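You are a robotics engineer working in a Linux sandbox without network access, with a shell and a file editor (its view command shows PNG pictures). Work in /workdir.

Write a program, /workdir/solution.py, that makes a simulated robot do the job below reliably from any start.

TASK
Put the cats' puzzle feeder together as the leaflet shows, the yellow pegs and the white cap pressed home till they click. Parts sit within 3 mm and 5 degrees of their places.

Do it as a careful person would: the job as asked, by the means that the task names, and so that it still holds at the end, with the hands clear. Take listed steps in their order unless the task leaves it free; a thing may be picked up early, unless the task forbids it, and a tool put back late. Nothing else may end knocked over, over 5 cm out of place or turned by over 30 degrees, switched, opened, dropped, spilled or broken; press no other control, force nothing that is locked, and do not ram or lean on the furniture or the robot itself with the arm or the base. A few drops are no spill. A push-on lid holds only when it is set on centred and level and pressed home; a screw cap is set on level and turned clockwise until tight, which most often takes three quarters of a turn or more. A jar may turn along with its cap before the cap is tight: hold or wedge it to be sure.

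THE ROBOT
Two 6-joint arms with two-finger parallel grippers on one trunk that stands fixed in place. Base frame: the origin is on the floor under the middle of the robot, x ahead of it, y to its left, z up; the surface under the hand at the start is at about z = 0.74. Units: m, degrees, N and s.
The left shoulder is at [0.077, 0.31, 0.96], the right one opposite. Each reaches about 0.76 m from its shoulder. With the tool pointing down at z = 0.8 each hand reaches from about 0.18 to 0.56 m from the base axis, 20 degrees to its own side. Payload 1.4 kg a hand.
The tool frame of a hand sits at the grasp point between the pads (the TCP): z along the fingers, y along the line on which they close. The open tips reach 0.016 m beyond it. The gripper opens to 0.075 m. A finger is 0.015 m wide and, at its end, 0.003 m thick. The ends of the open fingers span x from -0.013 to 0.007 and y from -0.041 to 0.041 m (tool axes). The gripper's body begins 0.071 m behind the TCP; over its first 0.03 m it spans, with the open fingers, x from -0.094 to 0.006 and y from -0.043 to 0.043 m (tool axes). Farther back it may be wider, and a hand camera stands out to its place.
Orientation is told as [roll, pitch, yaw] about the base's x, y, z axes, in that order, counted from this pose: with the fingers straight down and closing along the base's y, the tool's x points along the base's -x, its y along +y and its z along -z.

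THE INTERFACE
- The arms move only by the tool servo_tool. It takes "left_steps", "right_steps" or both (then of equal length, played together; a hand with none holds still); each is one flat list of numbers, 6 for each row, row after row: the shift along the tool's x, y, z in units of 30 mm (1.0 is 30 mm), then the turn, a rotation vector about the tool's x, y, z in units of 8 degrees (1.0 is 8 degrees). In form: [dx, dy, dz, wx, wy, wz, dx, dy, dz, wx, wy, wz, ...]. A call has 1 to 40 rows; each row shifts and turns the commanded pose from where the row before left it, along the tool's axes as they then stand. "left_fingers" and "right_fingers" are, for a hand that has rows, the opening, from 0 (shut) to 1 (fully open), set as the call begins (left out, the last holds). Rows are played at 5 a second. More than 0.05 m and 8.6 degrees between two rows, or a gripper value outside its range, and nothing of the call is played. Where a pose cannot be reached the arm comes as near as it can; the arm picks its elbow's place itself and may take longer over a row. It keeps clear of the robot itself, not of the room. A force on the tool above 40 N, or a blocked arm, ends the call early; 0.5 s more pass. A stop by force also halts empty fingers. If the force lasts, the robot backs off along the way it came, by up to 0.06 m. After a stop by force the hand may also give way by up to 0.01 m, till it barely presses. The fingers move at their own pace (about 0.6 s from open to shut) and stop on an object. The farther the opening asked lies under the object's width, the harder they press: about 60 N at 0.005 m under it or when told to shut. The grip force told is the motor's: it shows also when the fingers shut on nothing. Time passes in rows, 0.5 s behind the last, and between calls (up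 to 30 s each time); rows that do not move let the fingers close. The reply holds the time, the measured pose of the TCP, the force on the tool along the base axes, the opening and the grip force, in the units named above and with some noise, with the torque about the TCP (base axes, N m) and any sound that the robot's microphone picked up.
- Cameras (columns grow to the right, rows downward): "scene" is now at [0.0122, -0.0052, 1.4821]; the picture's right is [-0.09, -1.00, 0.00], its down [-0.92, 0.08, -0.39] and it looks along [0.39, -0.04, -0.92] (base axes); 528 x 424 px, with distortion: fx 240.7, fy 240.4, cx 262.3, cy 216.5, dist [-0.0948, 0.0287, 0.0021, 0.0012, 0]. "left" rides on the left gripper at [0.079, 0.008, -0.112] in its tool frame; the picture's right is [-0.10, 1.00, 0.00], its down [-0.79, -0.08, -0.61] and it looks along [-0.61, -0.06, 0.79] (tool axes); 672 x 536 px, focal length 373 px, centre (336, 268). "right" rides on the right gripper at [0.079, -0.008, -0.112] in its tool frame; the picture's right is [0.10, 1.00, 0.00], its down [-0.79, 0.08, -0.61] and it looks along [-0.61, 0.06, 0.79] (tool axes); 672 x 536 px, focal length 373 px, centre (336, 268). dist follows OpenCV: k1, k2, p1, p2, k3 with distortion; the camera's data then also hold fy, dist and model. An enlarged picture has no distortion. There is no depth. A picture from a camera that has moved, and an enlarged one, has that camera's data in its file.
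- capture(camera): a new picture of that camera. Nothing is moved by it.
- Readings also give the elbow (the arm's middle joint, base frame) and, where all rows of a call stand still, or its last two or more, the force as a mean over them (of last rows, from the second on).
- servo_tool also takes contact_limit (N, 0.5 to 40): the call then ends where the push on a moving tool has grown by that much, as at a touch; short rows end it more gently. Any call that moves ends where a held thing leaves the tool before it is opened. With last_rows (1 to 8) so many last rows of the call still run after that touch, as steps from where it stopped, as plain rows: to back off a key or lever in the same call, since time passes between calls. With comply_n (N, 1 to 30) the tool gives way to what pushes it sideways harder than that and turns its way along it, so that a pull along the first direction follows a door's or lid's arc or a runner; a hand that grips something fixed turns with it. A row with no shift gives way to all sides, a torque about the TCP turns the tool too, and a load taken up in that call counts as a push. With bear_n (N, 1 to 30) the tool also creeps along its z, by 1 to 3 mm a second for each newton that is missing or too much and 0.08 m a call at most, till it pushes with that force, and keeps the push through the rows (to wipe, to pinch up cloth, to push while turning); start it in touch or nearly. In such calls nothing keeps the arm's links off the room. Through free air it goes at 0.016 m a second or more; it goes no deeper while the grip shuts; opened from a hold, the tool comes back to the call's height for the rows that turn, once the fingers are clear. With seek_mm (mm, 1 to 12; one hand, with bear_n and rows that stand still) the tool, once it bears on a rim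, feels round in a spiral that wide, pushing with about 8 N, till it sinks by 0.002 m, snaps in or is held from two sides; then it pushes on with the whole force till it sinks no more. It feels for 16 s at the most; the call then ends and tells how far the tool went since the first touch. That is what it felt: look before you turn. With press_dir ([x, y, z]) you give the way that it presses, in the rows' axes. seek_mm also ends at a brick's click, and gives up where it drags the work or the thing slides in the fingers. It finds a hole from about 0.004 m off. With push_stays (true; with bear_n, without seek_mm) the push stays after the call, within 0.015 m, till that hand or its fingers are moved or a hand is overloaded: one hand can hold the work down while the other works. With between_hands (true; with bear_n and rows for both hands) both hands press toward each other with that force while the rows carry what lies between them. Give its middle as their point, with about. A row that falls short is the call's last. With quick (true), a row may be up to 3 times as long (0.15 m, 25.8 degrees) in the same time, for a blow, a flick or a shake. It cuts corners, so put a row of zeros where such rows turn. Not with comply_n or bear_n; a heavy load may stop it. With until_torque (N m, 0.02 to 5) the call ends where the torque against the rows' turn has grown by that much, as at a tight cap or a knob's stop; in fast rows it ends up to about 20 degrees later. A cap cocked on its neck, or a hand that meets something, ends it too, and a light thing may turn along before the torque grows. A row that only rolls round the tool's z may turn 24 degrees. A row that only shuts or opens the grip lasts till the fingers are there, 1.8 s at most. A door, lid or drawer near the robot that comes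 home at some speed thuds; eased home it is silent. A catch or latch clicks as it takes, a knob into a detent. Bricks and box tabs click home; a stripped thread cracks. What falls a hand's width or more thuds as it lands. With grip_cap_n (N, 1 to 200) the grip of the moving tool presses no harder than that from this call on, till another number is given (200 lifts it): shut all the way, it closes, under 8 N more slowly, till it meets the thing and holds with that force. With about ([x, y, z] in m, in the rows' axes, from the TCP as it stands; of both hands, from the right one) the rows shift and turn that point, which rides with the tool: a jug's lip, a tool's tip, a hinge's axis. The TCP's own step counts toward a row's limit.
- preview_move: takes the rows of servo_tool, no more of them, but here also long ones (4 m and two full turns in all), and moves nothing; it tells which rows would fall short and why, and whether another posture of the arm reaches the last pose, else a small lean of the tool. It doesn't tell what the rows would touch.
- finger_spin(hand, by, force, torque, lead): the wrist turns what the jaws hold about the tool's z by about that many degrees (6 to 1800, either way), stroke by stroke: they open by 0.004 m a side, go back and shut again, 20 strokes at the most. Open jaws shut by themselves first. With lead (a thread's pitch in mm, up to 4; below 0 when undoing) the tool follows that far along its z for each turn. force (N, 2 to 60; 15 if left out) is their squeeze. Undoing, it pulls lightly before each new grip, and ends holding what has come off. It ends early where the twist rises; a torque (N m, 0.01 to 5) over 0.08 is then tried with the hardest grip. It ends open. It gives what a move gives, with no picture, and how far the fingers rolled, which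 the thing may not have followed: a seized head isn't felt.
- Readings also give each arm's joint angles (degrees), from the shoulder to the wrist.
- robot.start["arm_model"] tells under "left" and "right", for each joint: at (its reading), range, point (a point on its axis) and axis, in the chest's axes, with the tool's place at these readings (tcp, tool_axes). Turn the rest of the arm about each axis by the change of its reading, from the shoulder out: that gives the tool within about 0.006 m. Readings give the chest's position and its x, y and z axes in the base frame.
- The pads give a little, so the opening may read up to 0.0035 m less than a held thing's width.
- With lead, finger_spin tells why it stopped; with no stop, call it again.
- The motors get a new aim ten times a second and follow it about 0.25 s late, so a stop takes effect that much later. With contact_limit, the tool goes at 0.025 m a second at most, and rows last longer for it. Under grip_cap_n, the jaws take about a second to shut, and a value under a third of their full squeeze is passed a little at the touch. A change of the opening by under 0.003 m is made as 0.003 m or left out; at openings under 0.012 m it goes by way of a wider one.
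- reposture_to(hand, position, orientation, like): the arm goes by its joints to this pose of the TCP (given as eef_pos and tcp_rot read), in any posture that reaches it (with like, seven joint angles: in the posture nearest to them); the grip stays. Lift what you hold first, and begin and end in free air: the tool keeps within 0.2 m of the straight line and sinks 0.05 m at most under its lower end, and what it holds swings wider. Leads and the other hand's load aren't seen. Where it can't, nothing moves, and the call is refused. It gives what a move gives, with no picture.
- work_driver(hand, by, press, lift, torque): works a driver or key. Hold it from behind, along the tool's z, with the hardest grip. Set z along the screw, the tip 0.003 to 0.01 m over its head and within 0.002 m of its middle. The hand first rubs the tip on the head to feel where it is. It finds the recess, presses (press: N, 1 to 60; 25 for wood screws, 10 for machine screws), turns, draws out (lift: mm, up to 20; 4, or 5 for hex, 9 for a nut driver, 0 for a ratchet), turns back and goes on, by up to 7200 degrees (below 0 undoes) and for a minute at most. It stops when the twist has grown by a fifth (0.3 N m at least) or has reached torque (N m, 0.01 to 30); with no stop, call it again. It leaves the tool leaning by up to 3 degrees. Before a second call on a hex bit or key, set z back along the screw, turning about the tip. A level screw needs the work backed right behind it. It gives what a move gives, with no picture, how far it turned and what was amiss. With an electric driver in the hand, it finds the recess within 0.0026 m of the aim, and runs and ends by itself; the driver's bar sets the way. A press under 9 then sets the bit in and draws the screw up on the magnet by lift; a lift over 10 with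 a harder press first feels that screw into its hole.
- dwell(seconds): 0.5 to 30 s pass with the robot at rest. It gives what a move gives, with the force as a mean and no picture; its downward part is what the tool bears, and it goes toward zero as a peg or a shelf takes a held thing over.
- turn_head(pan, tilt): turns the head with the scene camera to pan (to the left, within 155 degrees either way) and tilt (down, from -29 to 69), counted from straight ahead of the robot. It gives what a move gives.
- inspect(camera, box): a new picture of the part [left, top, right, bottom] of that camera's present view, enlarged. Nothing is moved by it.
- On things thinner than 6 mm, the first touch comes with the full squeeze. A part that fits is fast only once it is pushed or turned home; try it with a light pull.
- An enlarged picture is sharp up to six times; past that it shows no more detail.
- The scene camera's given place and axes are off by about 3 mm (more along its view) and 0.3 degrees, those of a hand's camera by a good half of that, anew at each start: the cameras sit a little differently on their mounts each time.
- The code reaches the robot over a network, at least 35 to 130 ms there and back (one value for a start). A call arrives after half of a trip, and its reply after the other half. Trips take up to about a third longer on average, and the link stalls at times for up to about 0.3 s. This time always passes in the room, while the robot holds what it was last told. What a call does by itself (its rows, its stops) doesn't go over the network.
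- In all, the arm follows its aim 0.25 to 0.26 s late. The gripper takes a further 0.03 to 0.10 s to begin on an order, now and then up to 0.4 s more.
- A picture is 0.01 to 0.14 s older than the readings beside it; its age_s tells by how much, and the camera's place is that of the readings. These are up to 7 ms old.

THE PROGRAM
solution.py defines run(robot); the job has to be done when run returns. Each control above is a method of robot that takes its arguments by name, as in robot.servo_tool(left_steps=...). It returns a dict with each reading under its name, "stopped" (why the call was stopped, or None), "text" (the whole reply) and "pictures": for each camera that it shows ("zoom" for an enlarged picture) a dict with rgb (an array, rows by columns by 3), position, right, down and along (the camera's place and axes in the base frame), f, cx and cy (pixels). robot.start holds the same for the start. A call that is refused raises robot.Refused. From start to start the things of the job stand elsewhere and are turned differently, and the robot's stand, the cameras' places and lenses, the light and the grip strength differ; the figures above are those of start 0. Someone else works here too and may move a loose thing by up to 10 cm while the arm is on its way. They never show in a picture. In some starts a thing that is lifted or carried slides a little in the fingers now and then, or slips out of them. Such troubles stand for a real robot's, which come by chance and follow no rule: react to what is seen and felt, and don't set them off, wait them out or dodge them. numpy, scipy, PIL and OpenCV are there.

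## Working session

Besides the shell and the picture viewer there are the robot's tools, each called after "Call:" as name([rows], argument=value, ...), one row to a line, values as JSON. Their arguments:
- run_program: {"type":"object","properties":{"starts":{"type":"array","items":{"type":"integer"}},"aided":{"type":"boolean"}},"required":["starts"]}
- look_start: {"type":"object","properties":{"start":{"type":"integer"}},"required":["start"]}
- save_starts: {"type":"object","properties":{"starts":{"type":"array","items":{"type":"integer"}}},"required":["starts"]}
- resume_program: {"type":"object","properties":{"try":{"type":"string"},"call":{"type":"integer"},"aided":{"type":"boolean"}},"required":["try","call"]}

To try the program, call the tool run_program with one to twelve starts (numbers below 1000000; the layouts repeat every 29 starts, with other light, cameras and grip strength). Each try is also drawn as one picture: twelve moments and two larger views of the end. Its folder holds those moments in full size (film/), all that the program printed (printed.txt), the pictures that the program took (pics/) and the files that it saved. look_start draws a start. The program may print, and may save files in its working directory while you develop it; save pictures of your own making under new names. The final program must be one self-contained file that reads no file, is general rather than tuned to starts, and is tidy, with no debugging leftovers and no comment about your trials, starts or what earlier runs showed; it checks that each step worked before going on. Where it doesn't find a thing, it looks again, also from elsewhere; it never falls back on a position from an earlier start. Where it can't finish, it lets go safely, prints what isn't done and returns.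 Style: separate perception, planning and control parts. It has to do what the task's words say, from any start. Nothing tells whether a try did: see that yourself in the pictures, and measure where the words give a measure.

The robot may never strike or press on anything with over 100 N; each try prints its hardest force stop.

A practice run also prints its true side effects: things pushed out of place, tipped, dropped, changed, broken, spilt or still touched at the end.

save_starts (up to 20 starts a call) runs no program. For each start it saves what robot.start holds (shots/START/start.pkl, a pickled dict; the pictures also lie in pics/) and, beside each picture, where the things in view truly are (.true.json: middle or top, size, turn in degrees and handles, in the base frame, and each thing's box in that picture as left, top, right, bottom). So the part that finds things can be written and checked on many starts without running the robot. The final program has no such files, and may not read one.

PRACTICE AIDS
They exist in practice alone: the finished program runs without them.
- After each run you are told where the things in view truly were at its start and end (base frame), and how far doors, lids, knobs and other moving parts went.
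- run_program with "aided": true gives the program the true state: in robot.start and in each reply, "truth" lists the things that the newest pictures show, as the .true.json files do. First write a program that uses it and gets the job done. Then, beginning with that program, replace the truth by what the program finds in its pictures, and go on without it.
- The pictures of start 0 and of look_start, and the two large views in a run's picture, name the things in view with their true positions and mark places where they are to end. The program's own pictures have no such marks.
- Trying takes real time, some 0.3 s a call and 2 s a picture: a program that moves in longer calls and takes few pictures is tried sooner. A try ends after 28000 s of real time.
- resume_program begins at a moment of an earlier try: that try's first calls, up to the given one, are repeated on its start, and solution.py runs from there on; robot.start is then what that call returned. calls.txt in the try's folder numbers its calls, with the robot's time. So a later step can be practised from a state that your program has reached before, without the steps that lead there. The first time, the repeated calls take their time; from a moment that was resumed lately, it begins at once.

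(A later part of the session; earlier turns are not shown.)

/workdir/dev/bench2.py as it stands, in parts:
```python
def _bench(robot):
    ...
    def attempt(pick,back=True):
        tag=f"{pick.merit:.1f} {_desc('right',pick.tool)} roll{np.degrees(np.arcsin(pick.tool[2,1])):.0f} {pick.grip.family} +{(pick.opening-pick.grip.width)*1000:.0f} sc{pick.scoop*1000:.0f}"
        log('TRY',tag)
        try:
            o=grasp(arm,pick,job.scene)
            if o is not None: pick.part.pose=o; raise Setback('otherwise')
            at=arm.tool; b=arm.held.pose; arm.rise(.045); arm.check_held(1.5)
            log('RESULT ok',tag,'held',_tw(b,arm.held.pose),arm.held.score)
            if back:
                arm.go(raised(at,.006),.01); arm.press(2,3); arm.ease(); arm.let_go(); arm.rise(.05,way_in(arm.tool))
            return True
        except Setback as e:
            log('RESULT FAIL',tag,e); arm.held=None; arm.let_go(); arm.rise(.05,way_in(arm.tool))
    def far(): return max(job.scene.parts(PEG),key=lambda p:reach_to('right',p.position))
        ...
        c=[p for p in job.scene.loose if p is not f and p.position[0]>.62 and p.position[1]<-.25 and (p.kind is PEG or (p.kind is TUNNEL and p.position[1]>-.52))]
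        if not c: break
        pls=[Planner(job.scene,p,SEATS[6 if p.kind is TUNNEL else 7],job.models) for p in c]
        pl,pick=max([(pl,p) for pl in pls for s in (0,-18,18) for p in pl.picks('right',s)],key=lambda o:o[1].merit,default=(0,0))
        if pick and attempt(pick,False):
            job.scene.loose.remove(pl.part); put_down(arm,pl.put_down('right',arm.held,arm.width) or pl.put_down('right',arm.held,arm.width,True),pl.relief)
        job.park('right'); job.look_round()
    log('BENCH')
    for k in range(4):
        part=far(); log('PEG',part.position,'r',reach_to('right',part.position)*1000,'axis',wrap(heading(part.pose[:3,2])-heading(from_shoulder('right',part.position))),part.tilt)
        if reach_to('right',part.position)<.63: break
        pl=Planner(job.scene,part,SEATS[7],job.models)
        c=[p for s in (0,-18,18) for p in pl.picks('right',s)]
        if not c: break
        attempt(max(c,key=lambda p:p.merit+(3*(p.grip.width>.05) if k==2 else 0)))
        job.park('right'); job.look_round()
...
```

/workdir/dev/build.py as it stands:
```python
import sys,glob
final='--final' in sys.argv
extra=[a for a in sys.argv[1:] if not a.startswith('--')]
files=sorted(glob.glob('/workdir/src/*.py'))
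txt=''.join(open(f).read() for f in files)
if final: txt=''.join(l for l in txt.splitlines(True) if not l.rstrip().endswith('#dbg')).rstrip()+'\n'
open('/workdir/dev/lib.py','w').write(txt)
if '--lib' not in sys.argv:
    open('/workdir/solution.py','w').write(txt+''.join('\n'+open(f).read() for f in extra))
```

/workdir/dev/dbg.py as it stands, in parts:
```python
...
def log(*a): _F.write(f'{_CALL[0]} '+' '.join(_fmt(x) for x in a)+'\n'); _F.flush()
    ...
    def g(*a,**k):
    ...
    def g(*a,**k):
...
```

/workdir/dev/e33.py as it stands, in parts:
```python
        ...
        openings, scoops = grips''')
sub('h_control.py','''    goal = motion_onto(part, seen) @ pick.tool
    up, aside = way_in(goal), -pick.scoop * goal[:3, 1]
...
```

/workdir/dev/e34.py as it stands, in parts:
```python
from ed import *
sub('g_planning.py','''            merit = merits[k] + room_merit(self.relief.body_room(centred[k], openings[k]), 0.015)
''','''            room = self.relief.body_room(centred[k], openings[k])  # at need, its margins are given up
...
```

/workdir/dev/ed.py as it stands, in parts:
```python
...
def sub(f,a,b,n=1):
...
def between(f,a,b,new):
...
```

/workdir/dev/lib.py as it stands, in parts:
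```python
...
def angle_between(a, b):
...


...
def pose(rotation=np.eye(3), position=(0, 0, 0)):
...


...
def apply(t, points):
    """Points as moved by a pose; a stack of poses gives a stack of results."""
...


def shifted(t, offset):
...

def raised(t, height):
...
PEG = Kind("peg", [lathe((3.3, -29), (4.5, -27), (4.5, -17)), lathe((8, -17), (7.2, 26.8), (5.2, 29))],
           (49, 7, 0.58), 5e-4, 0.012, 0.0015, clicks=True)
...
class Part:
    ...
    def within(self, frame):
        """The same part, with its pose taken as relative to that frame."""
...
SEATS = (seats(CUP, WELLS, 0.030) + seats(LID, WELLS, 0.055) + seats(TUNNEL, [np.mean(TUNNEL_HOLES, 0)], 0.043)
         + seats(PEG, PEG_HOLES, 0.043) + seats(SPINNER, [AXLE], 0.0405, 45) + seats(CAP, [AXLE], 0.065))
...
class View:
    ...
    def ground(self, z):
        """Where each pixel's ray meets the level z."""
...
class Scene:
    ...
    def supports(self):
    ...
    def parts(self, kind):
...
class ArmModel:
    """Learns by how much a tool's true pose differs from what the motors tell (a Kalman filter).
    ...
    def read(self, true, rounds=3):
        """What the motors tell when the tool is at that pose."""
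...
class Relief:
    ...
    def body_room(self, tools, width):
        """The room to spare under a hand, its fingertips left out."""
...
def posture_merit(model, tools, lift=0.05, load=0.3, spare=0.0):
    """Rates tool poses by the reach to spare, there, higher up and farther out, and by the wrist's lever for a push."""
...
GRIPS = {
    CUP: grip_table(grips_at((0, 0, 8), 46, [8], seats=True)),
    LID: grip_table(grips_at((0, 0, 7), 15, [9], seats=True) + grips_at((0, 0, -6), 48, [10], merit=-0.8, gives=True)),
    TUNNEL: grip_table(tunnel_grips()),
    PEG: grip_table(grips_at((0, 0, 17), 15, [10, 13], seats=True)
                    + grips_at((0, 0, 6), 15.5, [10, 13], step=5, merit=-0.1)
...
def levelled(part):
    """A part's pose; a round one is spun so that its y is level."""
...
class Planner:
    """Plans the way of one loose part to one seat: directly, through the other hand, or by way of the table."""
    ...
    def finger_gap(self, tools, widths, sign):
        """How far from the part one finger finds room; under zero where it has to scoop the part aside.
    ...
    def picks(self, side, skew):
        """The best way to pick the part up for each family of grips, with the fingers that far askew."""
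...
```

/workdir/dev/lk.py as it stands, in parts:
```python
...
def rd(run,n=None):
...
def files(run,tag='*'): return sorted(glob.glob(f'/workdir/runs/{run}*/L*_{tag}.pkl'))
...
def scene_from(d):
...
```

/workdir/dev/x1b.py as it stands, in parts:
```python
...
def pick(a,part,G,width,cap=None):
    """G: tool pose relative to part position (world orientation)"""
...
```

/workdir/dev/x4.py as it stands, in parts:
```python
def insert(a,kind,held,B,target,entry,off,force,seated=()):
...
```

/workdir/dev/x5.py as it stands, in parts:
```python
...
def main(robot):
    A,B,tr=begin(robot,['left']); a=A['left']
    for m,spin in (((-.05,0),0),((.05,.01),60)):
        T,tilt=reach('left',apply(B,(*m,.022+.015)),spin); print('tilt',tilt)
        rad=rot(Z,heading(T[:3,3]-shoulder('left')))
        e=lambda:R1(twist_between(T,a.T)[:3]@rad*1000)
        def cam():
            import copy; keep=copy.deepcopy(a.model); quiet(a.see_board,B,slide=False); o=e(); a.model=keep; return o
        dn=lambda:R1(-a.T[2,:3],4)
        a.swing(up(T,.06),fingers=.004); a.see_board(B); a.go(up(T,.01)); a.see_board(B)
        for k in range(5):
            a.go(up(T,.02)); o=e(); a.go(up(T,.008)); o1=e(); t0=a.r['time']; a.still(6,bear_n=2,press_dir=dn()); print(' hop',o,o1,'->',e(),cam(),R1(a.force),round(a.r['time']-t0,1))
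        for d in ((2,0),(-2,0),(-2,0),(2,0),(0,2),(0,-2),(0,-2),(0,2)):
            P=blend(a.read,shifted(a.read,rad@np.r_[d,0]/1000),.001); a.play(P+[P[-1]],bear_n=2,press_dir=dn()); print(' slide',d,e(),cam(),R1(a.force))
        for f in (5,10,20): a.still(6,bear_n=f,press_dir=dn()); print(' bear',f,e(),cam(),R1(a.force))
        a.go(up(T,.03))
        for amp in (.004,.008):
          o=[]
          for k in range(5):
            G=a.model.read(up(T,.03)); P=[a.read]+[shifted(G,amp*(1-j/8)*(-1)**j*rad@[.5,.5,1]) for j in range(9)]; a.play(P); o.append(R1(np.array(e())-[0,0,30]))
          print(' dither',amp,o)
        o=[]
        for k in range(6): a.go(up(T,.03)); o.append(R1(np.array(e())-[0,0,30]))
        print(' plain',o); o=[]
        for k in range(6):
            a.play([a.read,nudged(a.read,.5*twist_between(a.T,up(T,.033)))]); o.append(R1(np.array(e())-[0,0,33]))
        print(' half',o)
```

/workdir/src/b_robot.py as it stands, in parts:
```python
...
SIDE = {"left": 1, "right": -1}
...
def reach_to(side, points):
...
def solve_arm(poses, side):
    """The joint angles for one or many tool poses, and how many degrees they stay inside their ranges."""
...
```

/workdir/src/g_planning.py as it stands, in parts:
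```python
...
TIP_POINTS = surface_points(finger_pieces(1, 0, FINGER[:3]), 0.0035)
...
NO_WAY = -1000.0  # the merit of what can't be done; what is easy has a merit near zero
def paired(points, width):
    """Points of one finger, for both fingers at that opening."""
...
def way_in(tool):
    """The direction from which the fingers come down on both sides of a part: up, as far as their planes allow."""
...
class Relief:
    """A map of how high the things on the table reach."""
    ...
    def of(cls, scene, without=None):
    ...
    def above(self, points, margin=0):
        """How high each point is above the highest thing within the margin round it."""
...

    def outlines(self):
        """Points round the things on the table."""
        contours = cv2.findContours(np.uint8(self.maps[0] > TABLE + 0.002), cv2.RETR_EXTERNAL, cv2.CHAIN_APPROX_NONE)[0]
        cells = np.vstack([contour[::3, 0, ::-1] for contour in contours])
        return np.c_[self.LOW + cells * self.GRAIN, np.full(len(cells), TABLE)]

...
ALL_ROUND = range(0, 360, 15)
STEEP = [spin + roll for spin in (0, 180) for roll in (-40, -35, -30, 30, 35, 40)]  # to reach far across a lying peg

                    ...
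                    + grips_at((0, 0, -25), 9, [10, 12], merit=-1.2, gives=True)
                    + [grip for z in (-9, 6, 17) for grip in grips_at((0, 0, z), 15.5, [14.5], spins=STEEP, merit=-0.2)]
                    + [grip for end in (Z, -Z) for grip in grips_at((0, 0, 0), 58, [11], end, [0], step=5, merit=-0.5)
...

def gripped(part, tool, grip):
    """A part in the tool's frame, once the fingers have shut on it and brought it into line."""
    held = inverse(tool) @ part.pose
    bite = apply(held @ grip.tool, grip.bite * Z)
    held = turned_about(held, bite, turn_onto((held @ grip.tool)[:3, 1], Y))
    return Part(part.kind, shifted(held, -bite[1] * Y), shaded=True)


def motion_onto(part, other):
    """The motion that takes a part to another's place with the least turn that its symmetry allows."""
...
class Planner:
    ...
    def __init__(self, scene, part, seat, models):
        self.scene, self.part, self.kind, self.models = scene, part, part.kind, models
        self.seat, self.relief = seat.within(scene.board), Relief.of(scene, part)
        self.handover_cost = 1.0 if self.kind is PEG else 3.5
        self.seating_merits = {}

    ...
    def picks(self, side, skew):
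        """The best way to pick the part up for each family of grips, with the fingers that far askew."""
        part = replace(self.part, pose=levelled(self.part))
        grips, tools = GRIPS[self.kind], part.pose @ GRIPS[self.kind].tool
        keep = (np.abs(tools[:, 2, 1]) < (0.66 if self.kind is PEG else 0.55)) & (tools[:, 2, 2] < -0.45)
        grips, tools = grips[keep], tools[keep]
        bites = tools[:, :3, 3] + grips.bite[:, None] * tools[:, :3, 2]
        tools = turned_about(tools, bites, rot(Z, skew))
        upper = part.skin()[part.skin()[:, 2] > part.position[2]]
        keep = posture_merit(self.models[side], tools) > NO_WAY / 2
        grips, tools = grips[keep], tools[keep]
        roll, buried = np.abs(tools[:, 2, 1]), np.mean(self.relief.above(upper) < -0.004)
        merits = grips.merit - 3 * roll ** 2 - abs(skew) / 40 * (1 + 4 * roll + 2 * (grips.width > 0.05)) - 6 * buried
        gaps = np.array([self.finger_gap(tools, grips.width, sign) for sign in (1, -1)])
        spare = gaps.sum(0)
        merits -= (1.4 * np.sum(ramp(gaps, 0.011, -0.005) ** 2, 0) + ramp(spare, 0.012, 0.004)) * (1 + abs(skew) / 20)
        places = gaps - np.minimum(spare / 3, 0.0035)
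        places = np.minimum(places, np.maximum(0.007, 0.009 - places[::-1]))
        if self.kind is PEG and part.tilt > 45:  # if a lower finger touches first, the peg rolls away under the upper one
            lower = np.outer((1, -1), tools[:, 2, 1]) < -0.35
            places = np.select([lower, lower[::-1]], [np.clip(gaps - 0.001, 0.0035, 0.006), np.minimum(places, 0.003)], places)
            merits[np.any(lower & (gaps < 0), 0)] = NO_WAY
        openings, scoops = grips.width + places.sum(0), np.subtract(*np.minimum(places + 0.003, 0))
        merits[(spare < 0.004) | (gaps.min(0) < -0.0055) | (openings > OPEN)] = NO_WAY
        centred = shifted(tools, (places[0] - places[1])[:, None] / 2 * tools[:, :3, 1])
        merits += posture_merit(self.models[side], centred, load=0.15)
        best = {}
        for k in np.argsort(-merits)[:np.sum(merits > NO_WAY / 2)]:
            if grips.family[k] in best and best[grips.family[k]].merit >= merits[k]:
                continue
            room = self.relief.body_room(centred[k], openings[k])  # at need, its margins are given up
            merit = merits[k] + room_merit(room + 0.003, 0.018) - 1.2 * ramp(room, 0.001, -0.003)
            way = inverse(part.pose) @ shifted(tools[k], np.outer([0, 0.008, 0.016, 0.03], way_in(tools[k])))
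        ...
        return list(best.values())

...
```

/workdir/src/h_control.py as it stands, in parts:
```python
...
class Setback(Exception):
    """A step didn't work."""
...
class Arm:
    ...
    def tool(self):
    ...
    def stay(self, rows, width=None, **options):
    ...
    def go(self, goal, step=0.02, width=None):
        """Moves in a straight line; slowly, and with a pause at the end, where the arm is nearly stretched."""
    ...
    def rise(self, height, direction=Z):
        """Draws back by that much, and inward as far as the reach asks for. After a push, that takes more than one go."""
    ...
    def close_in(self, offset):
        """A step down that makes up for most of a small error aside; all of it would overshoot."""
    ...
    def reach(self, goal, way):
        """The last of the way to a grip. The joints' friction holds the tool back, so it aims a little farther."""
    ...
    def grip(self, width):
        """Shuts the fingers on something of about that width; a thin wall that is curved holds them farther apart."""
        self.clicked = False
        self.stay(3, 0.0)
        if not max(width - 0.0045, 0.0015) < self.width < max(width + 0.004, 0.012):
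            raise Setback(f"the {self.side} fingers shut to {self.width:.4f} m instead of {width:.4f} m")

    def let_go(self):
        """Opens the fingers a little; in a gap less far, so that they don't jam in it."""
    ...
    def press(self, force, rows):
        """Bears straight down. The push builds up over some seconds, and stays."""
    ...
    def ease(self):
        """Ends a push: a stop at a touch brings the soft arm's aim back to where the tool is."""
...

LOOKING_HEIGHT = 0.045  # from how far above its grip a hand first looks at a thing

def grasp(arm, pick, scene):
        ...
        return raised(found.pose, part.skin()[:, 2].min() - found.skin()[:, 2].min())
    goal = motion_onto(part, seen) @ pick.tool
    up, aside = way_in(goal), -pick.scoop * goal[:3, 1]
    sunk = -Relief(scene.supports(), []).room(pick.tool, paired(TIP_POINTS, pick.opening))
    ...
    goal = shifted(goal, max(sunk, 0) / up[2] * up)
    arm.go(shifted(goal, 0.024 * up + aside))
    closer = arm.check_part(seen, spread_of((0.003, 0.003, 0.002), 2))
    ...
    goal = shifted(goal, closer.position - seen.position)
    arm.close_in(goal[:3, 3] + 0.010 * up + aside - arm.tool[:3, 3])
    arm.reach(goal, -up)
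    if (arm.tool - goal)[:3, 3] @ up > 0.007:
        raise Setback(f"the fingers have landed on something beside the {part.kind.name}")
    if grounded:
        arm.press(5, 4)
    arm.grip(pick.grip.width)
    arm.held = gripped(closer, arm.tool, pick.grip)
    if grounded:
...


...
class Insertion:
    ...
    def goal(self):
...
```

```bash
cd /workdir && cat dev/ed.py && cat > /tmp/e1.py <<'EOF'
import sys; sys.path.insert(0,'/workdir/dev')
from ed import *
sub('g_planning.py','''        if self.kind is PEG and part.tilt > 45:  # if a lower finger touches first, the peg rolls away under the upper one
            lower = np.outer((1, -1), tools[:, 2, 1]) < -0.35
            places = np.select([lower, lower[::-1]], [np.clip(gaps - 0.001, 0.0035, 0.006), np.minimum(places, 0.003)], places)
            merits[np.any(lower & (gaps < 0), 0)] = NO_WAY
''','''        lower = lower_finger(part, tools)
        places = np.select([lower, lower[::-1]], [0.006, np.minimum(places, 0.0025)], places)
        merits[np.any(lower & (gaps < 0.001), 0)] = NO_WAY
''')
sub('g_planning.py','''def gripped(part, tool, grip):''','''def lower_finger(part, tools):
    """For each of the two fingers, whether it lies well below the other beside a part that can roll away from it."""
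    return (np.multiply.outer((1, -1), tools[..., 2, 1]) < -0.35) & (part.kind is PEG and part.tilt > 45)


def gripped(part, tool, grip):''')
sub('h_control.py','''    arm.close_in(goal[:3, 3] + 0.010 * up + aside - arm.tool[:3, 3])
    arm.reach(goal, -up)
    if (arm.tool - goal)[:3, 3] @ up > 0.007:
        raise Setback(f"the fingers have landed on something beside the {part.kind.name}")
    if grounded:
        arm.press(5, 4)
    arm.grip(pick.grip.width)
''','''    if lower_finger(part, goal).any():  # landing aslant, it would skid into the part and set it rolling
        for height in (0.012, 0.006):
            arm.close_in(goal[:3, 3] + 0.003 * up + (height - 0.003) * Z - arm.tool[:3, 3])
            log('  near', (arm.tool - goal)[:3, 3])  #dbg
        arm.press(5, 6)
        log('  down', (arm.tool - goal)[:3, 3])  #dbg
        if SLOW[0]: arm.stay(3, 0.0, grip_cap_n=6); log('  slow', arm.width * 1000, (arm.tool - goal)[:3, 3]); arm.stay(1, 0.0, grip_cap_n=200)  #dbg
    else:
        arm.close_in(goal[:3, 3] + 0.010 * up + aside - arm.tool[:3, 3])
        arm.reach(goal, -up)
        if (arm.tool - goal)[:3, 3] @ up > 0.007:
            raise Setback(f"the fingers have landed on something beside the {part.kind.name}")
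        if grounded:
            arm.press(5, 4)
    arm.grip(pick.grip.width)
''')
sub('h_control.py','LOOKING_HEIGHT = 0.045','SLOW = [False]  #dbg\nLOOKING_HEIGHT = 0.045')
EOF
python3 /tmp/e1.py && python3 - <<'EOF'
s=open('/workdir/dev/bench2.py').read()
s=s.replace("for k in range(4):\n        part=far()","for k in range(6):\n        SLOW[0]=k%2==0; part=far()")
s=s.replace("p.merit+(3*(p.grip.width>.05) if k==2 else 0)","p.merit-3*(p.grip.width>.05)")
s=s.replace("arm.go(raised(at,.006),.01); arm.press(2,3); arm.ease(); arm.let_go(); arm.rise(.05,way_in(arm.tool))","arm.go(raised(at,.008),.01); arm.press(3,5); arm.held=None; arm.stay(3,arm.width+.006); arm.rise(.05,way_in(arm.tool))")
open('/workdir/dev/bench2.py','w').write(s)
EOF
python3 dev/build.py dev/dbg.py dev/bench2.py --lib; python3 dev/build.py dev/dbg.py dev/bench2.py; cd dev; python3 q10.py | grep -v "^   "
```

```text
import sys
def sub(f,a,b,n=1):
    p='/workdir/src/'+f if not f.startswith('/') else f
    s=open(p).read()
    assert s.count(a)==n,(f,s.count(a),a[:80])
    open(p,'w').write(s.replace(a,b))
def between(f,a,b,new):
    p='/workdir/src/'+f if not f.startswith('/') else f
    s=open(p).read()
    assert s.count(a)==1,(f,s.count(a),a)
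    i=s.index(a); j=s.index(b,i+1) if b else len(s)
    open(p,'w').write(s[:i]+new+s[j:])
026_start10
  chosen -1.8252027430943853 (0, 0, 17, 0, 9, 0, 14.5, -60, 0) 2.472015619277954
027_start15
  chosen -3.4629828114133225 (0, 0, -9, 0, 9, 0, 14.5, -90, 10) 0.920313835144043
027_start25
  chosen -2.7753430094378433 (0, 0, 17, 0, 9, 0, 14.5, 90, 10) 1.3306522369384766
```

Call:
run_program(starts=[10,15,25,1030], aided=true)

```text
start 10: the program ran to its end; ended at 343 s after 252 calls; force stops 0; side effects: none; picture: runs/032_start10/film.png
truly, at the start (base frame, m): puzzle board middle [0.481, -0.133, 0.773], turned 161.0 degrees; treat cup middle [0.474, 0.162, 0.764], turned -100.0 degrees; cup lid middle [0.35, 0.215, 0.754], turned -43.0 degrees; treat cup middle [0.58, 0.185, 0.764], turned -90.0 degrees; cup lid middle [0.539, 0.358, 0.754], turned -31.0 degrees; treat cup middle [0.663, 0.185, 0.764], turned -90.0 degrees; cup lid middle [0.574, 0.265, 0.76], turned -7.0 degrees; paw tunnel middle [0.705, -0.561, 0.768], turned -153.0 degrees; paddle spinner middle [0.565, -0.47, 0.76], turned -45.0 degrees; puzzle peg middle [0.416, -0.387, 0.747], turned -154.0 degrees; puzzle peg middle [0.691, -0.41, 0.753], turned 94.0 degrees; puzzle peg middle [0.644, -0.414, 0.765], turned -179.0 degrees; puzzle peg middle [0.722, -0.365, 0.747], turned 6.0 degrees; axle cap middle [0.417, -0.477, 0.749], turned -139.0 degrees; spinner board middle [0.58, -0.435, 0.75], turned -90.0 degrees; cup board middle [0.58, 0.225, 0.743], turned -90.0 degrees
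truly, at the end (base frame, m): puzzle board middle [0.481, -0.133, 0.773], turned 161.0 degrees; treat cup middle [0.474, 0.162, 0.764], turned -100.0 degrees; cup lid middle [0.35, 0.215, 0.754], turned -43.0 degrees; treat cup middle [0.58, 0.185, 0.764], turned -90.0 degrees; cup lid middle [0.539, 0.358, 0.754], turned -31.0 degrees; treat cup middle [0.663, 0.185, 0.764], turned -90.0 degrees; cup lid middle [0.574, 0.265, 0.76], turned -7.0 degrees; paw tunnel middle [0.705, -0.561, 0.768], turned -153.0 degrees; paddle spinner middle [0.564, -0.47, 0.76], turned -45.0 degrees; puzzle peg middle [0.416, -0.387, 0.747], turned -154.0 degrees; puzzle peg middle [0.284, 0.008, 0.747], turned 168.0 degrees; puzzle peg middle [0.318, 0.109, 0.748], turned -29.0 degrees; puzzle peg middle [0.735, -0.376, 0.748], turned 0.0 degrees; axle cap middle [0.417, -0.477, 0.749], turned -139.0 degrees

start 15: the program ran to its end; ended at 147 s after 99 calls; force stops 0; side effects: none; picture: runs/032_start15/film.png
truly, at the start (base frame, m): puzzle board middle [0.501, -0.063, 0.773], turned -150.0 degrees; treat cup middle [0.478, 0.17, 0.764], turned 100.0 degrees; cup lid middle [0.326, 0.282, 0.754], turned 180.0 degrees; treat cup middle [0.525, 0.364, 0.758], turned 84.0 degrees; cup lid middle [0.589, 0.223, 0.76], turned -87.0 degrees; treat cup middle [0.628, 0.362, 0.758], turned -110.0 degrees; cup lid middle [0.566, 0.289, 0.76], turned 8.0 degrees; paw tunnel middle [0.678, -0.423, 0.777], turned -49.0 degrees; paddle spinner middle [0.576, -0.483, 0.76], turned 102.0 degrees; puzzle peg middle [0.407, -0.353, 0.747], turned 165.0 degrees; puzzle peg middle [0.482, -0.531, 0.753], turned 13.0 degrees; puzzle peg middle [0.602, -0.39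, 0.777], turned 2.0 degrees; puzzle peg middle [0.725, -0.501, 0.748], turned -17.0 degrees; axle cap middle [0.37, -0.471, 0.749], turned 133.0 degrees; spinner board middle [0.573, -0.443, 0.75], turned -88.0 degrees
truly, at the end (base frame, m): puzzle board middle [0.501, -0.063, 0.773], turned -150.0 degrees; treat cup middle [0.478, 0.17, 0.764], turned 100.0 degrees; cup lid middle [0.326, 0.282, 0.754], turned 180.0 degrees; treat cup middle [0.525, 0.364, 0.758], turned 84.0 degrees; cup lid middle [0.589, 0.223, 0.76], turned -87.0 degrees; treat cup middle [0.628, 0.362, 0.758], turned -110.0 degrees; cup lid middle [0.566, 0.289, 0.76], turned 8.0 degrees; paw tunnel middle [0.32, 0.101, 0.767], turned 64.0 degrees; paddle spinner middle [0.575, -0.483, 0.76], turned 102.0 degrees; puzzle peg middle [0.407, -0.353, 0.747], turned 165.0 degrees; puzzle peg middle [0.482, -0.531, 0.753], turned 11.0 degrees; puzzle peg middle [0.601, -0.39, 0.777], turned 2.0 degrees; puzzle peg middle [0.754, -0.503, 0.748], turned 175.0 degrees; axle cap middle [0.37, -0.471, 0.749], turned 133.0 degrees

start 25: the program ran to its end; ended at 248 s after 180 calls; force stops 0; side effects: none; picture: runs/032_start25/film.png
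truly, at the start (base frame, m): puzzle board middle [0.493, 0.032, 0.773], turned 144.0 degrees; treat cup middle [0.36, 0.282, 0.758], turned 132.0 degrees; cup lid middle [0.372, 0.405, 0.754], turned 148.0 degrees; treat cup middle [0.516, 0.312, 0.764], turned 120.0 degrees; cup lid middle [0.545, 0.473, 0.754], turned 61.0 degrees; treat cup middle [0.663, 0.285, 0.764], turned -90.0 degrees; cup lid middle [0.624, 0.472, 0.754], turned 74.0 degrees; paw tunnel middle [0.66, -0.37, 0.777], turned -90.0 degrees; paddle spinner middle [0.55, -0.415, 0.76], turned -93.0 degrees; puzzle peg middle [0.397, -0.263, 0.747], turned 140.0 degrees; puzzle peg middle [0.724, -0.39, 0.748], turned -19.0 degrees; puzzle peg middle [0.678, -0.322, 0.754], turned -113.0 degrees; puzzle peg middle [0.483, -0.416, 0.753], turned 139.0 degrees; axle cap middle [0.485, -0.37, 0.755], turned 0.0 degrees; spinner board middle [0.58, -0.335, 0.75], turned -90.0 degrees; cup board middle [0.58, 0.325, 0.743], turned -90.0 degrees
truly, at the end (base frame, m): puzzle board middle [0.493, 0.032, 0.773], turned 144.0 degrees; treat cup middle [0.36, 0.282, 0.758], turned 132.0 degrees; cup lid middle [0.372, 0.405, 0.754], turned 148.0 degrees; treat cup middle [0.516, 0.312, 0.764], turned 120.0 degrees; cup lid middle [0.545, 0.473, 0.754], turned 61.0 degrees; treat cup middle [0.663, 0.285, 0.764], turned -90.0 degrees; cup lid middle [0.624, 0.472, 0.754], turned 74.0 degrees; paw tunnel middle [0.323, -0.126, 0.767], turned -46.0 degrees; paddle spinner middle [0.55, -0.415, 0.76], turned -93.0 degrees; puzzle peg middle [0.397, -0.263, 0.747], turned 140.0 degrees; puzzle peg middle [0.808, -0.343, 0.748], turned 168.0 degrees; puzzle peg middle [0.375, -0.414, 0.748], turned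 77.0 degrees; puzzle peg middle [0.483, -0.416, 0.753], turned 141.0 degrees; axle cap middle [0.485, -0.37, 0.755], turned 0.0 degrees

start 1030: the program ran to its end; ended at 93 s after 70 calls; force stops 0; side effects: none; picture: runs/032_start1030/film.png
truly, at the start (base frame, m): puzzle board middle [0.501, -0.063, 0.773], turned -150.0 degrees; treat cup middle [0.478, 0.17, 0.764], turned 100.0 degrees; cup lid middle [0.326, 0.282, 0.754], turned 180.0 degrees; treat cup middle [0.525, 0.364, 0.758], turned 84.0 degrees; cup lid middle [0.589, 0.223, 0.76], turned -87.0 degrees; treat cup middle [0.628, 0.362, 0.758], turned -110.0 degrees; cup lid middle [0.566, 0.289, 0.76], turned 8.0 degrees; paddle spinner middle [0.576, -0.483, 0.76], turned 102.0 degrees; puzzle peg middle [0.407, -0.353, 0.747], turned 165.0 degrees; puzzle peg middle [0.482, -0.531, 0.753], turned 13.0 degrees; axle cap middle [0.37, -0.471, 0.749], turned 133.0 degrees; spinner board middle [0.573, -0.443, 0.75], turned -88.0 degrees; cup board middle [0.58, 0.225, 0.743], turned -90.0 degrees
truly, at the end (base frame, m): puzzle board middle [0.501, -0.063, 0.773], turned -150.0 degrees; treat cup middle [0.478, 0.17, 0.764], turned 100.0 degrees; cup lid middle [0.326, 0.282, 0.754], turned 180.0 degrees; treat cup middle [0.525, 0.364, 0.758], turned 84.0 degrees; cup lid middle [0.589, 0.223, 0.76], turned -87.0 degrees; treat cup middle [0.628, 0.362, 0.758], turned -110.0 degrees; cup lid middle [0.566, 0.289, 0.76], turned 8.0 degrees; paw tunnel middle [0.314, 0.084, 0.767], turned 63.0 degrees; paddle spinner middle [0.575, -0.483, 0.76], turned 102.0 degrees; puzzle peg middle [0.407, -0.353, 0.747], turned 165.0 degrees; puzzle peg middle [0.482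, -0.531, 0.753], turned 13.0 degrees; puzzle peg middle [0.601, -0.39, 0.777], turned 2.0 degrees; puzzle peg middle [0.725, -0.501, 0.748], turned -17.0 degrees; axle cap middle [0.37, -0.471, 0.749], turned 133.0 degrees
```

```bash
cd /workdir && for s in 10 15 25; do echo "=== $s"; sed -n '/BENCH/,$p' runs/032_start$s/log.txt | grep -E "PEG|RESULT|near|down|slow|press|grip|!" | sed -E 's/\(0, 0, (-?[0-9]+), [^)]*\)/z\1/' | cut -c1-170 | head -70; done
```

```text
=== 10
96 PEG [720.7 -374.0 747.6] r 664.80 axis 103.76 89.27
101   near [-4.2 -3.1 22.8]
102   near [-5.1 -1.0 2.7]
103   press 5 6 False z 24.49
103   down [1.1 -1.9 1.0]
104   slow 12.80 [0.7 -0.2 -3.1]
106   grip 12.10
109 RESULT ok -2.1 right r0.65 tilt36 spin95 lean-5 m15 el52 roll-35 z17 +8 sc0 held [1.6 -0.2 -0.7 | 0.1 1.2 -0.4] 0.92
111   press 3 5 False z 24.27
123 PEG [720.3 -377.2 747.5] r 664.79 axis 101.24 89.45
128   near [-4.5 -4.3 22.0]
129   near [-1.0 -3.3 3.7]
130   press 5 6 False z 19.67
130   down [2.8 -3.8 -0.5]
131   grip 12.80
134 RESULT ok -2.1 right r0.65 tilt35 spin96 lean5 m15 el51 roll-35 z17 +8 sc0 held [3.2 0.4 -0.2 | 0.0 1.6 1.4] 0.94
136   press 3 5 False z 26.14
148 PEG [725.0 -377.7 747.6] r 669.56 axis 99.36 89.52
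153   near [-5.4 -3.8 19.5]
154   near [-5.0 -1.8 2.0]
155   press 5 6 False z 20.06
155   down [-2.2 -2.6 0.7]
156   slow 13.60 [0.8 -2.0 -0.8]
158   grip 13.60
161 RESULT ok -1.9 right r0.66 tilt35 spin94 lean3 m12 el46 roll-35 z17 +8 sc0 held [1.5 0.3 0.7 | 0.1 2.1 0.4] 0.94
163   press 3 5 False z 25.08
175 PEG [728.4 -380.0 747.5] r 673.15 axis 98.19 89.53
180   near [-3.1 -1.6 22.4]
181   near [-3.4 -1.6 4.5]
182   press 5 6 False z 19.32
182   down [-2.4 -1.1 0.1]
183   grip 12.80
186 RESULT ok -2.1 right r0.66 tilt35 spin93 lean2 m10 el43 roll-35 z17 +8 sc0 held [2.3 0.1 0.9 | 0.0 2.2 -0.0] 0.95
188   press 3 5 False z 22.88
200 PEG [740.9 -381.5 747.5] r 685.72 axis 98.06 89.48
205   near [-3.2 -1.4 24.0]
206   near [-3.7 0.1 4.1]
207   press 5 6 False z 20.03
207   down [0.4 -1.1 0.3]
208   slow 13.20 [1.4 -1.1 -0.9]
210   grip 12.30
213 RESULT ok -2.2 right r0.67 tilt40 spin93 lean3 m12 el46 roll-40 z17 +8 sc0 held [3.0 0.0 1.7 | -0.1 1.1 -0.1] 0.95
215   press 3 5 False z 20.21
227 PEG [740.4 -383.9 747.6] r 685.59 axis 97.67 89.32
232   near [-4.6 -1.4 20.2]
233   near [-4.9 -1.8 2.6]
234   press 5 6 False z 19.76
234   down [-1.1 -1.9 0.3]
235   grip 12.30
238 RESULT ok -2.4 right r0.67 tilt40 spin92 lean3 m12 el46 roll-40 z17 +8 sc0 held [2.4 0.0 0.6 | -0.2 0.7 -0.0] 0.95
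240   press 3 5 False z 21.22
=== 15
70 PEG [724.1 -499.0 747.6] r 693.30 axis -91.71 90.35
76   near [-4.3 1.4 17.1]
77   near [-4.5 -0.1 4.3]
78   press 5 6 False z 20.28
78   down [-0.1 -1.2 2.7]
79   slow 13.30 [3.9 -2.1 2.2]
81   grip 12.40
85 RESULT ok -6.0 right r0.68 tilt40 spin101 lean10 m9 el40 roll-40 z-9 +8 sc0 held [-0.3 0.1 2.8 | 0.1 -8.2 -0.1] 0.94
87   press 3 5 False z 24.60
99 PEG [753.6 -501.7 747.4] r 722.29 axis -79.04 90.95
=== 25
95 PEG [722.9 -392.7 747.7] r 669.32 axis 80.09 89.88
100   near [-2.8 1.7 21.3]
101   near [-3.8 1.6 5.2]
102   press 5 6 False z 21.99
102   down [-0.9 1.3 0.2]
103   slow 13.90 [2.3 0.9 -0.9]
105   grip 12.90
108 RESULT ok -2.4 right r0.66 tilt36 spin78 lean2 m7 el37 roll-35 z17 +8 sc0 held [-0.4 -0.0 1.4 | -0.0 -0.4 -0.5] 0.94
110   press 3 5 False z 27.74
121 PEG [729.6 -394.1 747.6] r 676.15 axis 82.13 89.73
126   near [-2.5 2.6 19.0]
127   near [-4.4 1.8 3.5]
128   press 5 6 False z 22.07
128   down [-1.2 1.8 2.0]
129   grip 13.90
132 RESULT ok -2.6 right r0.67 tilt36 spin82 lean5 m7 el36 roll-35 z-9 +8 sc0 held [-0.2 0.2 -0.6 | 0.1 0.7 0.0] 0.86
134   press 3 5 False z 28.53
146 PEG [737.0 -393.5 747.4] r 683.45 axis 83.24 89.76
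148 RESULT FAIL -3.2 right r0.67 tilt40 spin80 lean-8 m5 el32 roll-40 z6 +8 sc0 the right hand doesn't see the peg where it was
159 PEG [755.8 -330.8 747.7] r 696.50 axis 60.25 90.17
165   near [-5.9 1.3 19.1]
166   near [-4.4 1.2 4.5]
167   press 5 6 False z 20.13
167   down [-0.9 0.9 -3.2]
168 RESULT FAIL -4.1 right r0.68 tilt40 spin-97 lean-6 m10 el41 roll40 z-9 +8 sc0 the right fingers shut to 0.0000 m instead of 0.0155 m
180 PEG [481.0 -418.7 753.4] r 437.38 axis 74.49 80.88
```

```bash
cd /workdir/dev && sed -n 1,16p ../src/b_robot.py && cat lk.py | head -40 && cat > q12.py <<'EOF'
from lk import *
import sys
np.set_printoptions(precision=3,suppress=True,linewidth=200)
def desc(side,T):
    q,m=solve_arm(T,side); return f"tilt{angle_between(T[:3,2],-Z):.0f} roll{np.degrees(np.arcsin(T[2,1])):.0f} spin{q[5]:.0f} lean{q[4]:.0f} el{q[2]:.0f} m{m:.0f}"
d=rd(files(sys.argv[1],'survey')[-1]); sc=scene_from(d); far=max(sc.parts(PEG),key=lambda p:reach_to('right',p.position))
models={h:ArmModel(h) for h in SIDE}; pl=Planner(sc,far,SEATS[7],models); print(far.position,far.tilt,reach_to('right',far.position))
part=replace(far,pose=levelled(far)); g=GRIPS[PEG]; T=part.pose@g.tool
k=(np.abs(T[:,2,1])<.75)&(T[:,2,2]<-.45); g,T=g[k],T[k]; pm=posture_merit(models['right'],T); k=pm>-500; g,T,pm=g[k],T[k],pm[k]
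gaps=np.array([pl.finger_gap(T,g.width,s) for s in(1,-1)])
room=pl.relief.body_room(T,.024)
for i in np.argsort(-room)[:14]: print('  ',desc('right',models['right'].read(T[i],1)),g.family[i],pm[i].round(2),gaps[:,i]*1000,(room[i]*1000).round(1))
print([ (round(p.merit,2),p.grip.family) for s in (0,-18,18) for p in pl.picks('right',s)])
print([b[:,2].max() for b in sc.supports()])
EOF
python3 q12.py 032_start1030
```

```text
# ======================================================================================================================
# Models: the robot
# ======================================================================================================================

SIDE = {"left": 1, "right": -1}
DOWN = np.diag([-1.0, 1.0, -1.0])  # the tool's axes with the fingers straight down
SHOULDER_OUT, UPPER_ARM, FOREARM, FOREARM_BEND, WRIST = 0.02, 0.264, 0.2522, 13.76, 0.074
WRIST_TO_TCP = np.array([0.044, 0.0, 0.1664])
JOINT_RANGE = np.array([[-110, 110], [-88, 118], [2, 175], [-88, 88], [-88, 88], [-118, 118]], float)
STRAIGHT_ELBOW = FOREARM_BEND + 8  # the elbow is kept this far from its stretched position
STEADY_ELBOW = 38  # when it is straighter than this, the arm swings for a while after a move
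LEAST_ELBOW = 26  # when it is straighter than this, the joints' friction reads as a great force and stops the arm
OPEN = 0.075
TIP = 0.0155  # how far the fingertips reach beyond the TCP

# Slices through a finger: z, the span in x, and the inner and outer face's distance from the pad's plane.
from lib import *
from vis import *
import glob,sys,os
K={k.name:k for k in KINDS}
def rd(run,n=None):
    f=run if n is None else sorted(glob.glob(f'/workdir/runs/{run}*/L{n:04d}_*.pkl'))[0]
    d=pickle.load(open(f,'rb')); d['tag']=f.split('_')[-1][:-4]; d['file']=f
    d['view']=View(np.float32(cv2.imdecode(d['jpg'],1))/170,d['camera'],d['f'],d['centre'])
    for k,v in list(d.items()):
        if isinstance(v,tuple) and isinstance(v[0],str): d[k]=Part(K[v[1]],*v[2:]) if v[0]=='part' else cv2.imdecode(v[1],0)>0
    if 'seated' in d: d['seated']=[SEATS[i] for i in d['seated']]
    return d
def files(run,tag='*'): return sorted(glob.glob(f'/workdir/runs/{run}*/L*_{tag}.pkl'))
def dots(v,edges,hidden=None,tol=.0006):
    im=np.uint8(np.clip(v.rgb*255,0,255))
    if hidden is not None: im[hidden^(cv2.erode(np.uint8(hidden),np.ones((3,3)))>0)]=(255,0,255)
    for e in edges:
        if not len(e.points): continue
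        t=max(.9,tol*v.scale(e.points.mean(0)))
        for p,d,w in zip(v.project(e.points),e.offsets,e.weights):
            cv2.circle(im,tuple(np.int32(np.rint(p*4))),7,(0,255,0) if w>.5 and abs(d)<t else (255,0,0) if w>.5 else (0,0,255),-1,shift=2)
    return im
def scene_from(d):
    B,parts,trays,walls,table=d['scene']; return Scene(B,d['seated'],[Part(K[n],p) for n,p in parts],trays,walls,table)
def show(d):
    v=d['view']
    if d['tag']=='board': return dots(v,board_edges(v,d['seen'],d['seated'],.0008,d['hidden']),d['hidden'])
    if d['tag']=='survey':
        im=np.uint8(np.clip(v.rgb*255,0,255))
        if d['scene']:
            sc=scene_from(d)
            for pcs in [[p] for p in sc.supports()]+[p.pieces() for p in sc.loose]:
                for p in v.project(silhouette(v,pcs,5)[0]): cv2.circle(im,tuple(np.int32(np.clip(p,-9,9999))),1,(255,0,0),-1)
        return im[:,200:-200]
    if d['tag']=='fingers': return dots(v,[])
    return dots(v,part_edges(v,d['seen'],.0006,d['hidden']),d['hidden'])
if __name__=='__main__':
    a=[x for x in sys.argv[1:] if '=' not in x]; o=dict(x.split('=') for x in sys.argv[1:] if '=' in x)
    ims=[];lab=[];run=None
    for x in a:
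[ 0.728 -0.509  0.747] 90.32112894220528 0.6996439747472992
   tilt41 roll-40 spin87 lean8 el26 m2 (0, 0, -9, 0, 9, 0, 14.5, -80, 10) -2.31 [-6. 18.] -1.8
   tilt41 roll40 spin-91 lean-10 el27 m2 (0, 0, -9, 0, 9, 0, 14.5, 100, 10) -2.25 [18. -6.] -3.2
   tilt45 roll-45 spin84 lean-5 el32 m5 (0, 0, -25, 0, 9, 0, 10, -90, 0) -1.65 [-6. 18.] -3.5
   tilt44 roll-40 spin90 lean20 el26 m2 (0, 0, -9, 0, 9, 0, 14.5, -70, 10) -2.34 [-6. 18.] -3.7
   tilt45 roll-45 spin84 lean-5 el34 m6 (0, 0, -25, 0, 9, 0, 12, -90, 0) -1.47 [16. 18.] -4.2
   tilt41 roll40 spin-90 lean-9 el27 m3 (0, 0, 6, 0, 9, 0, 14.5, 100, 10) -2.2 [18. -6.] -4.5
   tilt41 roll40 spin-89 lean-9 el27 m3 (0, 0, 17, 0, 9, 0, 14.5, 100, 10) -2.24 [18. -6.] -4.5
   tilt41 roll-40 spin89 lean10 el27 m3 (0, 0, 17, 0, 9, 0, 14.5, -80, 10) -2.18 [-6. 18.] -5.0
   tilt45 roll-45 spin84 lean-10 el30 m4 (0, 0, -9, 0, 9, 0, 13, -95, 0) -1.89 [-6. 18.] -5.7
   tilt45 roll-45 spin85 lean-4 el38 m8 (0, 0, -9, 0, 9, 0, 13, -90, 0) -1.23 [-6. 18.] -5.8
   tilt45 roll-45 spin86 lean-4 el38 m8 (0, 0, -3, 0, 9, 0, 13, -90, 0) -1.19 [-6. 18.] -5.8
   tilt45 roll-45 spin86 lean-3 el39 m9 (0, 0, 6, 0, 9, 0, 13, -90, 0) -1.14 [-6. 18.] -5.8
   tilt45 roll-45 spin86 lean2 el42 m10 (0, 0, -9, 0, 9, 0, 13, -85, 0) -1.01 [-6. 18.] -6.0
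   tilt45 roll-45 spin87 lean3 el43 m10 (0, 0, 6, 0, 9, 0, 13, -85, 0) -0.98 [-6. 18.] -6.1
[(np.float64(-6.25), np.str_('(0, 0, -9, 0, 9, 0, 14.5, -90, 10)'))]
[np.float64(0.7459997348546494), np.float64(0.7459997962842311), np.float64(0.7599997905744645), np.float64(0.7599997433333802), np.float64(0.7659999730109164)]
```

```bash
cd /workdir && cat > /tmp/e1.py <<'EOF'
import sys; sys.path.insert(0,'/workdir/dev')
from ed import *
sub('g_planning.py','(-40, -35, -30, 30, 35, 40)]','(-44, -40, -35, -30, 30, 35, 40, 44)]')
sub('g_planning.py','(0.66 if self.kind is PEG','(0.71 if self.kind is PEG')
sub('g_planning.py','''        centred = shifted(tools, (places[0] - places[1])[:, None] / 2 * tools[:, :3, 1])
''','''        centred = shifted(tools, (places[0] - places[1])[:, None] / 2 * tools[:, :3, 1])
        sunk = np.maximum(-self.ground.above(apply(centred, TIP_POINTS + 0)).min(-1), 0)
''') if 0 else None
sub('g_planning.py','''            room = self.relief.body_room(centred[k], openings[k])  # at need, its margins are given up
''','''            landed = self.ground.landed(centred[k], openings[k])
            room = self.relief.body_room(landed, openings[k])  # at need, its margins are given up
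''')
sub('g_planning.py','''    def outlines(self):''','''    def landed(self, tool, width):
        """A tool's pose, drawn back on its way in as far as its fingertips would be sunk."""
        up = way_in(tool)
        return shifted(tool, max(-self.room(tool, paired(TIP_POINTS, width)), 0) / up[2] * up)

    def outlines(self):''')
sub('g_planning.py','''        self.seat, self.relief = seat.within(scene.board), Relief.of(scene, part)
''','''        self.seat = seat.within(scene.board)
        self.relief, self.ground = Relief.of(scene, part), Relief(scene.supports(), [])
''')
between('h_control.py','''    goal = motion_onto(part, seen) @ pick.tool
''','''    arm.go(shifted(goal, 0.024''','''    ground, motion = Relief(scene.supports(), []), motion_onto(part, seen)
    goal = motion @ ground.landed(pick.tool, pick.opening)
    up, aside = way_in(goal), -pick.scoop * goal[:3, 1]
    # Where a finger stands on the ground, the hand has to follow it down as it closes.
    grounded = ground.room(pick.tool, paired(TIP_POINTS, pick.opening)) < 0.003 * abs(goal[2, 1])
''')
sub('h_control.py','''        if SLOW[0]: arm.stay(3, 0.0, grip_cap_n=6); log('  slow', arm.width * 1000, (arm.tool - goal)[:3, 3]); arm.stay(1, 0.0, grip_cap_n=200)  #dbg
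''','''        arm.stay(3, 0.0, grip_cap_n=6)
        log('  slow', arm.width * 1000, (arm.tool - goal)[:3, 3])  #dbg
''')
sub('h_control.py','SLOW = [False]  #dbg\n','')
sub('h_control.py','''        self.stay(3, 0.0)
        if not max''','''        self.stay(3, 0.0, grip_cap_n=200)
        if not max''')
sub('/workdir/dev/bench2.py','SLOW[0]=k%2==0; ','')
sub('/workdir/dev/bench2.py','for k in range(6):\n        part','for k in range(3):\n        part')
EOF
python3 /tmp/e1.py; grep -n "def grip\|grip_cap" dev/dbg.py src/*.py; python3 dev/build.py dev/dbg.py dev/bench2.py --lib; python3 dev/build.py dev/dbg.py dev/bench2.py; cd dev; python3 q12.py 032_start1030 | tail -2|head -1; python3 q10.py | grep -v "^   "
```

```text
src/g_planning.py:171:def grips_at(point, width, bites, closing=Y, spins=ALL_ROUND, period=15, step=10, merit=0.0, seats=False, gives=False):
src/g_planning.py:201:def grip_table(records):
src/g_planning.py:254:def gripped(part, tool, grip):
src/h_control.py:155:    def grip(self, width):
src/h_control.py:158:        self.stay(3, 0.0, grip_cap_n=200)
src/h_control.py:283:        arm.stay(3, 0.0, grip_cap_n=6)
[(np.float64(-6.51), np.str_('(0, 0, -9, 0, 9, 0, 14.5, 90, 10)')), (np.float64(-6.48), np.str_('(0, 0, 17, 0, 9, 0, 14.5, 90, 10)')), (np.float64(-4.96), np.str_('(0, 0, -9, 0, 9, 0, 14.5, -90, 10)'))]
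026_start10
  chosen -1.8235721471105202 (0, 0, 17, 0, 9, 0, 14.5, -60, 0) 4.024125099182129
027_start15
  chosen -2.7679649561957826 (0, 0, -9, 0, 9, 0, 14.5, -80, 10) 1.4510352611541748
027_start25
  chosen -2.601172446666396 (0, 0, 6, 0, 9, 0, 14.5, -70, 10) 2.2958381175994873
```

```bash
cd /workdir/dev && sed -i 's/^room=pl.relief.body_room(T,.024)/room=np.array([pl.relief.body_room(pl.ground.landed(shifted(t,.00175*np.sign(t[2,1])*-t[:3,1]),.024),.024) for t in T])/; s/for i in np.argsort(-room)\[:14\]/for i in [i for i in np.argsort(-room) if g.bite[i]>.014][:12]/' q12.py && python3 q12.py 032_start1030 | head -13
```

```text
[ 0.728 -0.509  0.747] 90.32112894220528 0.6996439747472992
   tilt41 roll-40 spin87 lean8 el26 m2 (0, 0, -9, 0, 9, 0, 14.5, -80, 10) -2.31 [-6. 18.] 1.0
   tilt48 roll-44 spin92 lean22 el41 m10 (0, 0, 17, 0, 9, 0, 14.5, -70, 14) -1.03 [-6. 18.] -1.0
   tilt41 roll40 spin-90 lean-9 el27 m3 (0, 0, 6, 0, 9, 0, 14.5, 100, 10) -2.2 [18. -6.] -1.7
   tilt41 roll40 spin-91 lean-10 el27 m2 (0, 0, -9, 0, 9, 0, 14.5, 100, 10) -2.25 [18. -6.] -1.7
   tilt47 roll44 spin-92 lean-21 el41 m10 (0, 0, 6, 0, 9, 0, 14.5, 110, 14) -1.02 [18. -6.] -2.3
   tilt45 roll44 spin-90 lean-9 el43 m11 (0, 0, 6, 0, 9, 0, 14.5, 100, 14) -0.96 [18. -6.] -2.5
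   tilt52 roll-44 spin95 lean34 el31 m5 (0, 0, 17, 0, 9, 0, 14.5, -60, 14) -1.82 [-6. 18.] -2.7
   tilt45 roll44 spin-91 lean-10 el43 m10 (0, 0, -9, 0, 9, 0, 14.5, 100, 14) -0.97 [18. -6.] -3.4
   tilt45 roll44 spin-89 lean-8 el43 m10 (0, 0, 17, 0, 9, 0, 14.5, 100, 14) -0.96 [18. -6.] -3.8
   tilt41 roll40 spin-89 lean-9 el27 m3 (0, 0, 17, 0, 9, 0, 14.5, 100, 10) -2.24 [18. -6.] -4.6
   tilt41 roll-40 spin89 lean10 el27 m3 (0, 0, 17, 0, 9, 0, 14.5, -80, 10) -2.18 [-6. 18.] -4.7
   tilt41 roll-40 spin89 lean9 el27 m3 (0, 0, 6, 0, 9, 0, 14.5, -80, 10) -2.2 [-6. 18.] -4.7
```

```bash
cd /workdir && python3 - <<'EOF'
import sys; sys.path.insert(0,'/workdir/dev')
from ed import *
sub('g_planning.py','15.5, [14.5], spins=STEEP','15.5, [14.5, 16], spins=STEEP')
EOF
python3 dev/build.py dev/dbg.py dev/bench2.py --lib; python3 dev/build.py dev/dbg.py dev/bench2.py; cd dev; python3 q12.py 032_start1030 | tail -2|head -1 | sed 's/np.float64//g;s/np.str_//g'; python3 q10.py | grep -v "^   "
```

```text
[((-4.31), ('(0, 0, 17, 0, 9, 0, 16, -80, 14)')), ((-4.18), ('(0, 0, 17, 0, 9, 0, 16, -90, 14)')), ((-4.19), ('(0, 0, 6, 0, 9, 0, 16, 90, 14)')), ((-4.21), ('(0, 0, 17, 0, 9, 0, 16, 90, 14)')), ((-4.63), ('(0, 0, -9, 0, 9, 0, 16, 100, 10)')), ((-4.56), ('(0, 0, 6, 0, 9, 0, 16, 100, 10)')), ((-5.16), ('(0, 0, 17, 0, 9, 0, 16, 110, 10)')), ((-5.25), ('(0, 0, -9, 0, 9, 0, 16, -70, 10)')), ((-6.28), ('(0, 0, -9, 0, 9, 0, 16, 70, 10)')), ((-6.35), ('(0, 0, -9, 0, 9, 0, 16, 80, 10)')), ((-6.51), ('(0, 0, -9, 0, 9, 0, 14.5, 90, 10)')), ((-6.43), ('(0, 0, 17, 0, 9, 0, 16, 80, 10)')), ((-6.35), ('(0, 0, -9, 0, 9, 0, 16, -80, 14)')), ((-6.7), ('(0, 0, -9, 0, 9, 0, 16, 90, 10)')), ((-6.7), ('(0, 0, -9, 0, 9, 0, 16, 90, 14)')), ((-6.72), ('(0, 0, -9, 0, 9, 0, 16, 80, 14)')), ((-6.25), ('(0, 0,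 17, 0, 9, 0, 16, -70, 10)')), ((-6.48), ('(0, 0, 17, 0, 9, 0, 14.5, 90, 10)')), ((-7.03), ('(0, 0, 17, 0, 9, 0, 16, -80, 14)')), ((-5.17), ('(0, 0, -9, 0, 9, 0, 16, 110, 10)')), ((-4.96), ('(0, 0, -9, 0, 9, 0, 14.5, -90, 10)')), ((-5.02), ('(0, 0, -9, 0, 9, 0, 16, -90, 10)')), ((-6.15), ('(0, 0, 17, 0, 9, 0, 16, -90, 14)')), ((-6.7), ('(0, 0, 17, 0, 9, 0, 16, -90, 10)')), ((-7.23), ('(0, 0, 6, 0, 9, 0, 16, -80, 14)')), ((-7.3), ('(0, 0, 17, 0, 9, 0, 16, 100, 14)'))]
026_start10
  chosen -1.8235721471105202 (0, 0, 17, 0, 9, 0, 14.5, -60, 0) 5.6037211418151855
027_start15
  chosen -2.7679649561957826 (0, 0, -9, 0, 9, 0, 14.5, -80, 10) 1.9675939083099365
027_start25
  chosen -2.5990859015235777 (0, 0, -9, 0, 9, 0, 16, -80, 10) 4.108199834823608
```

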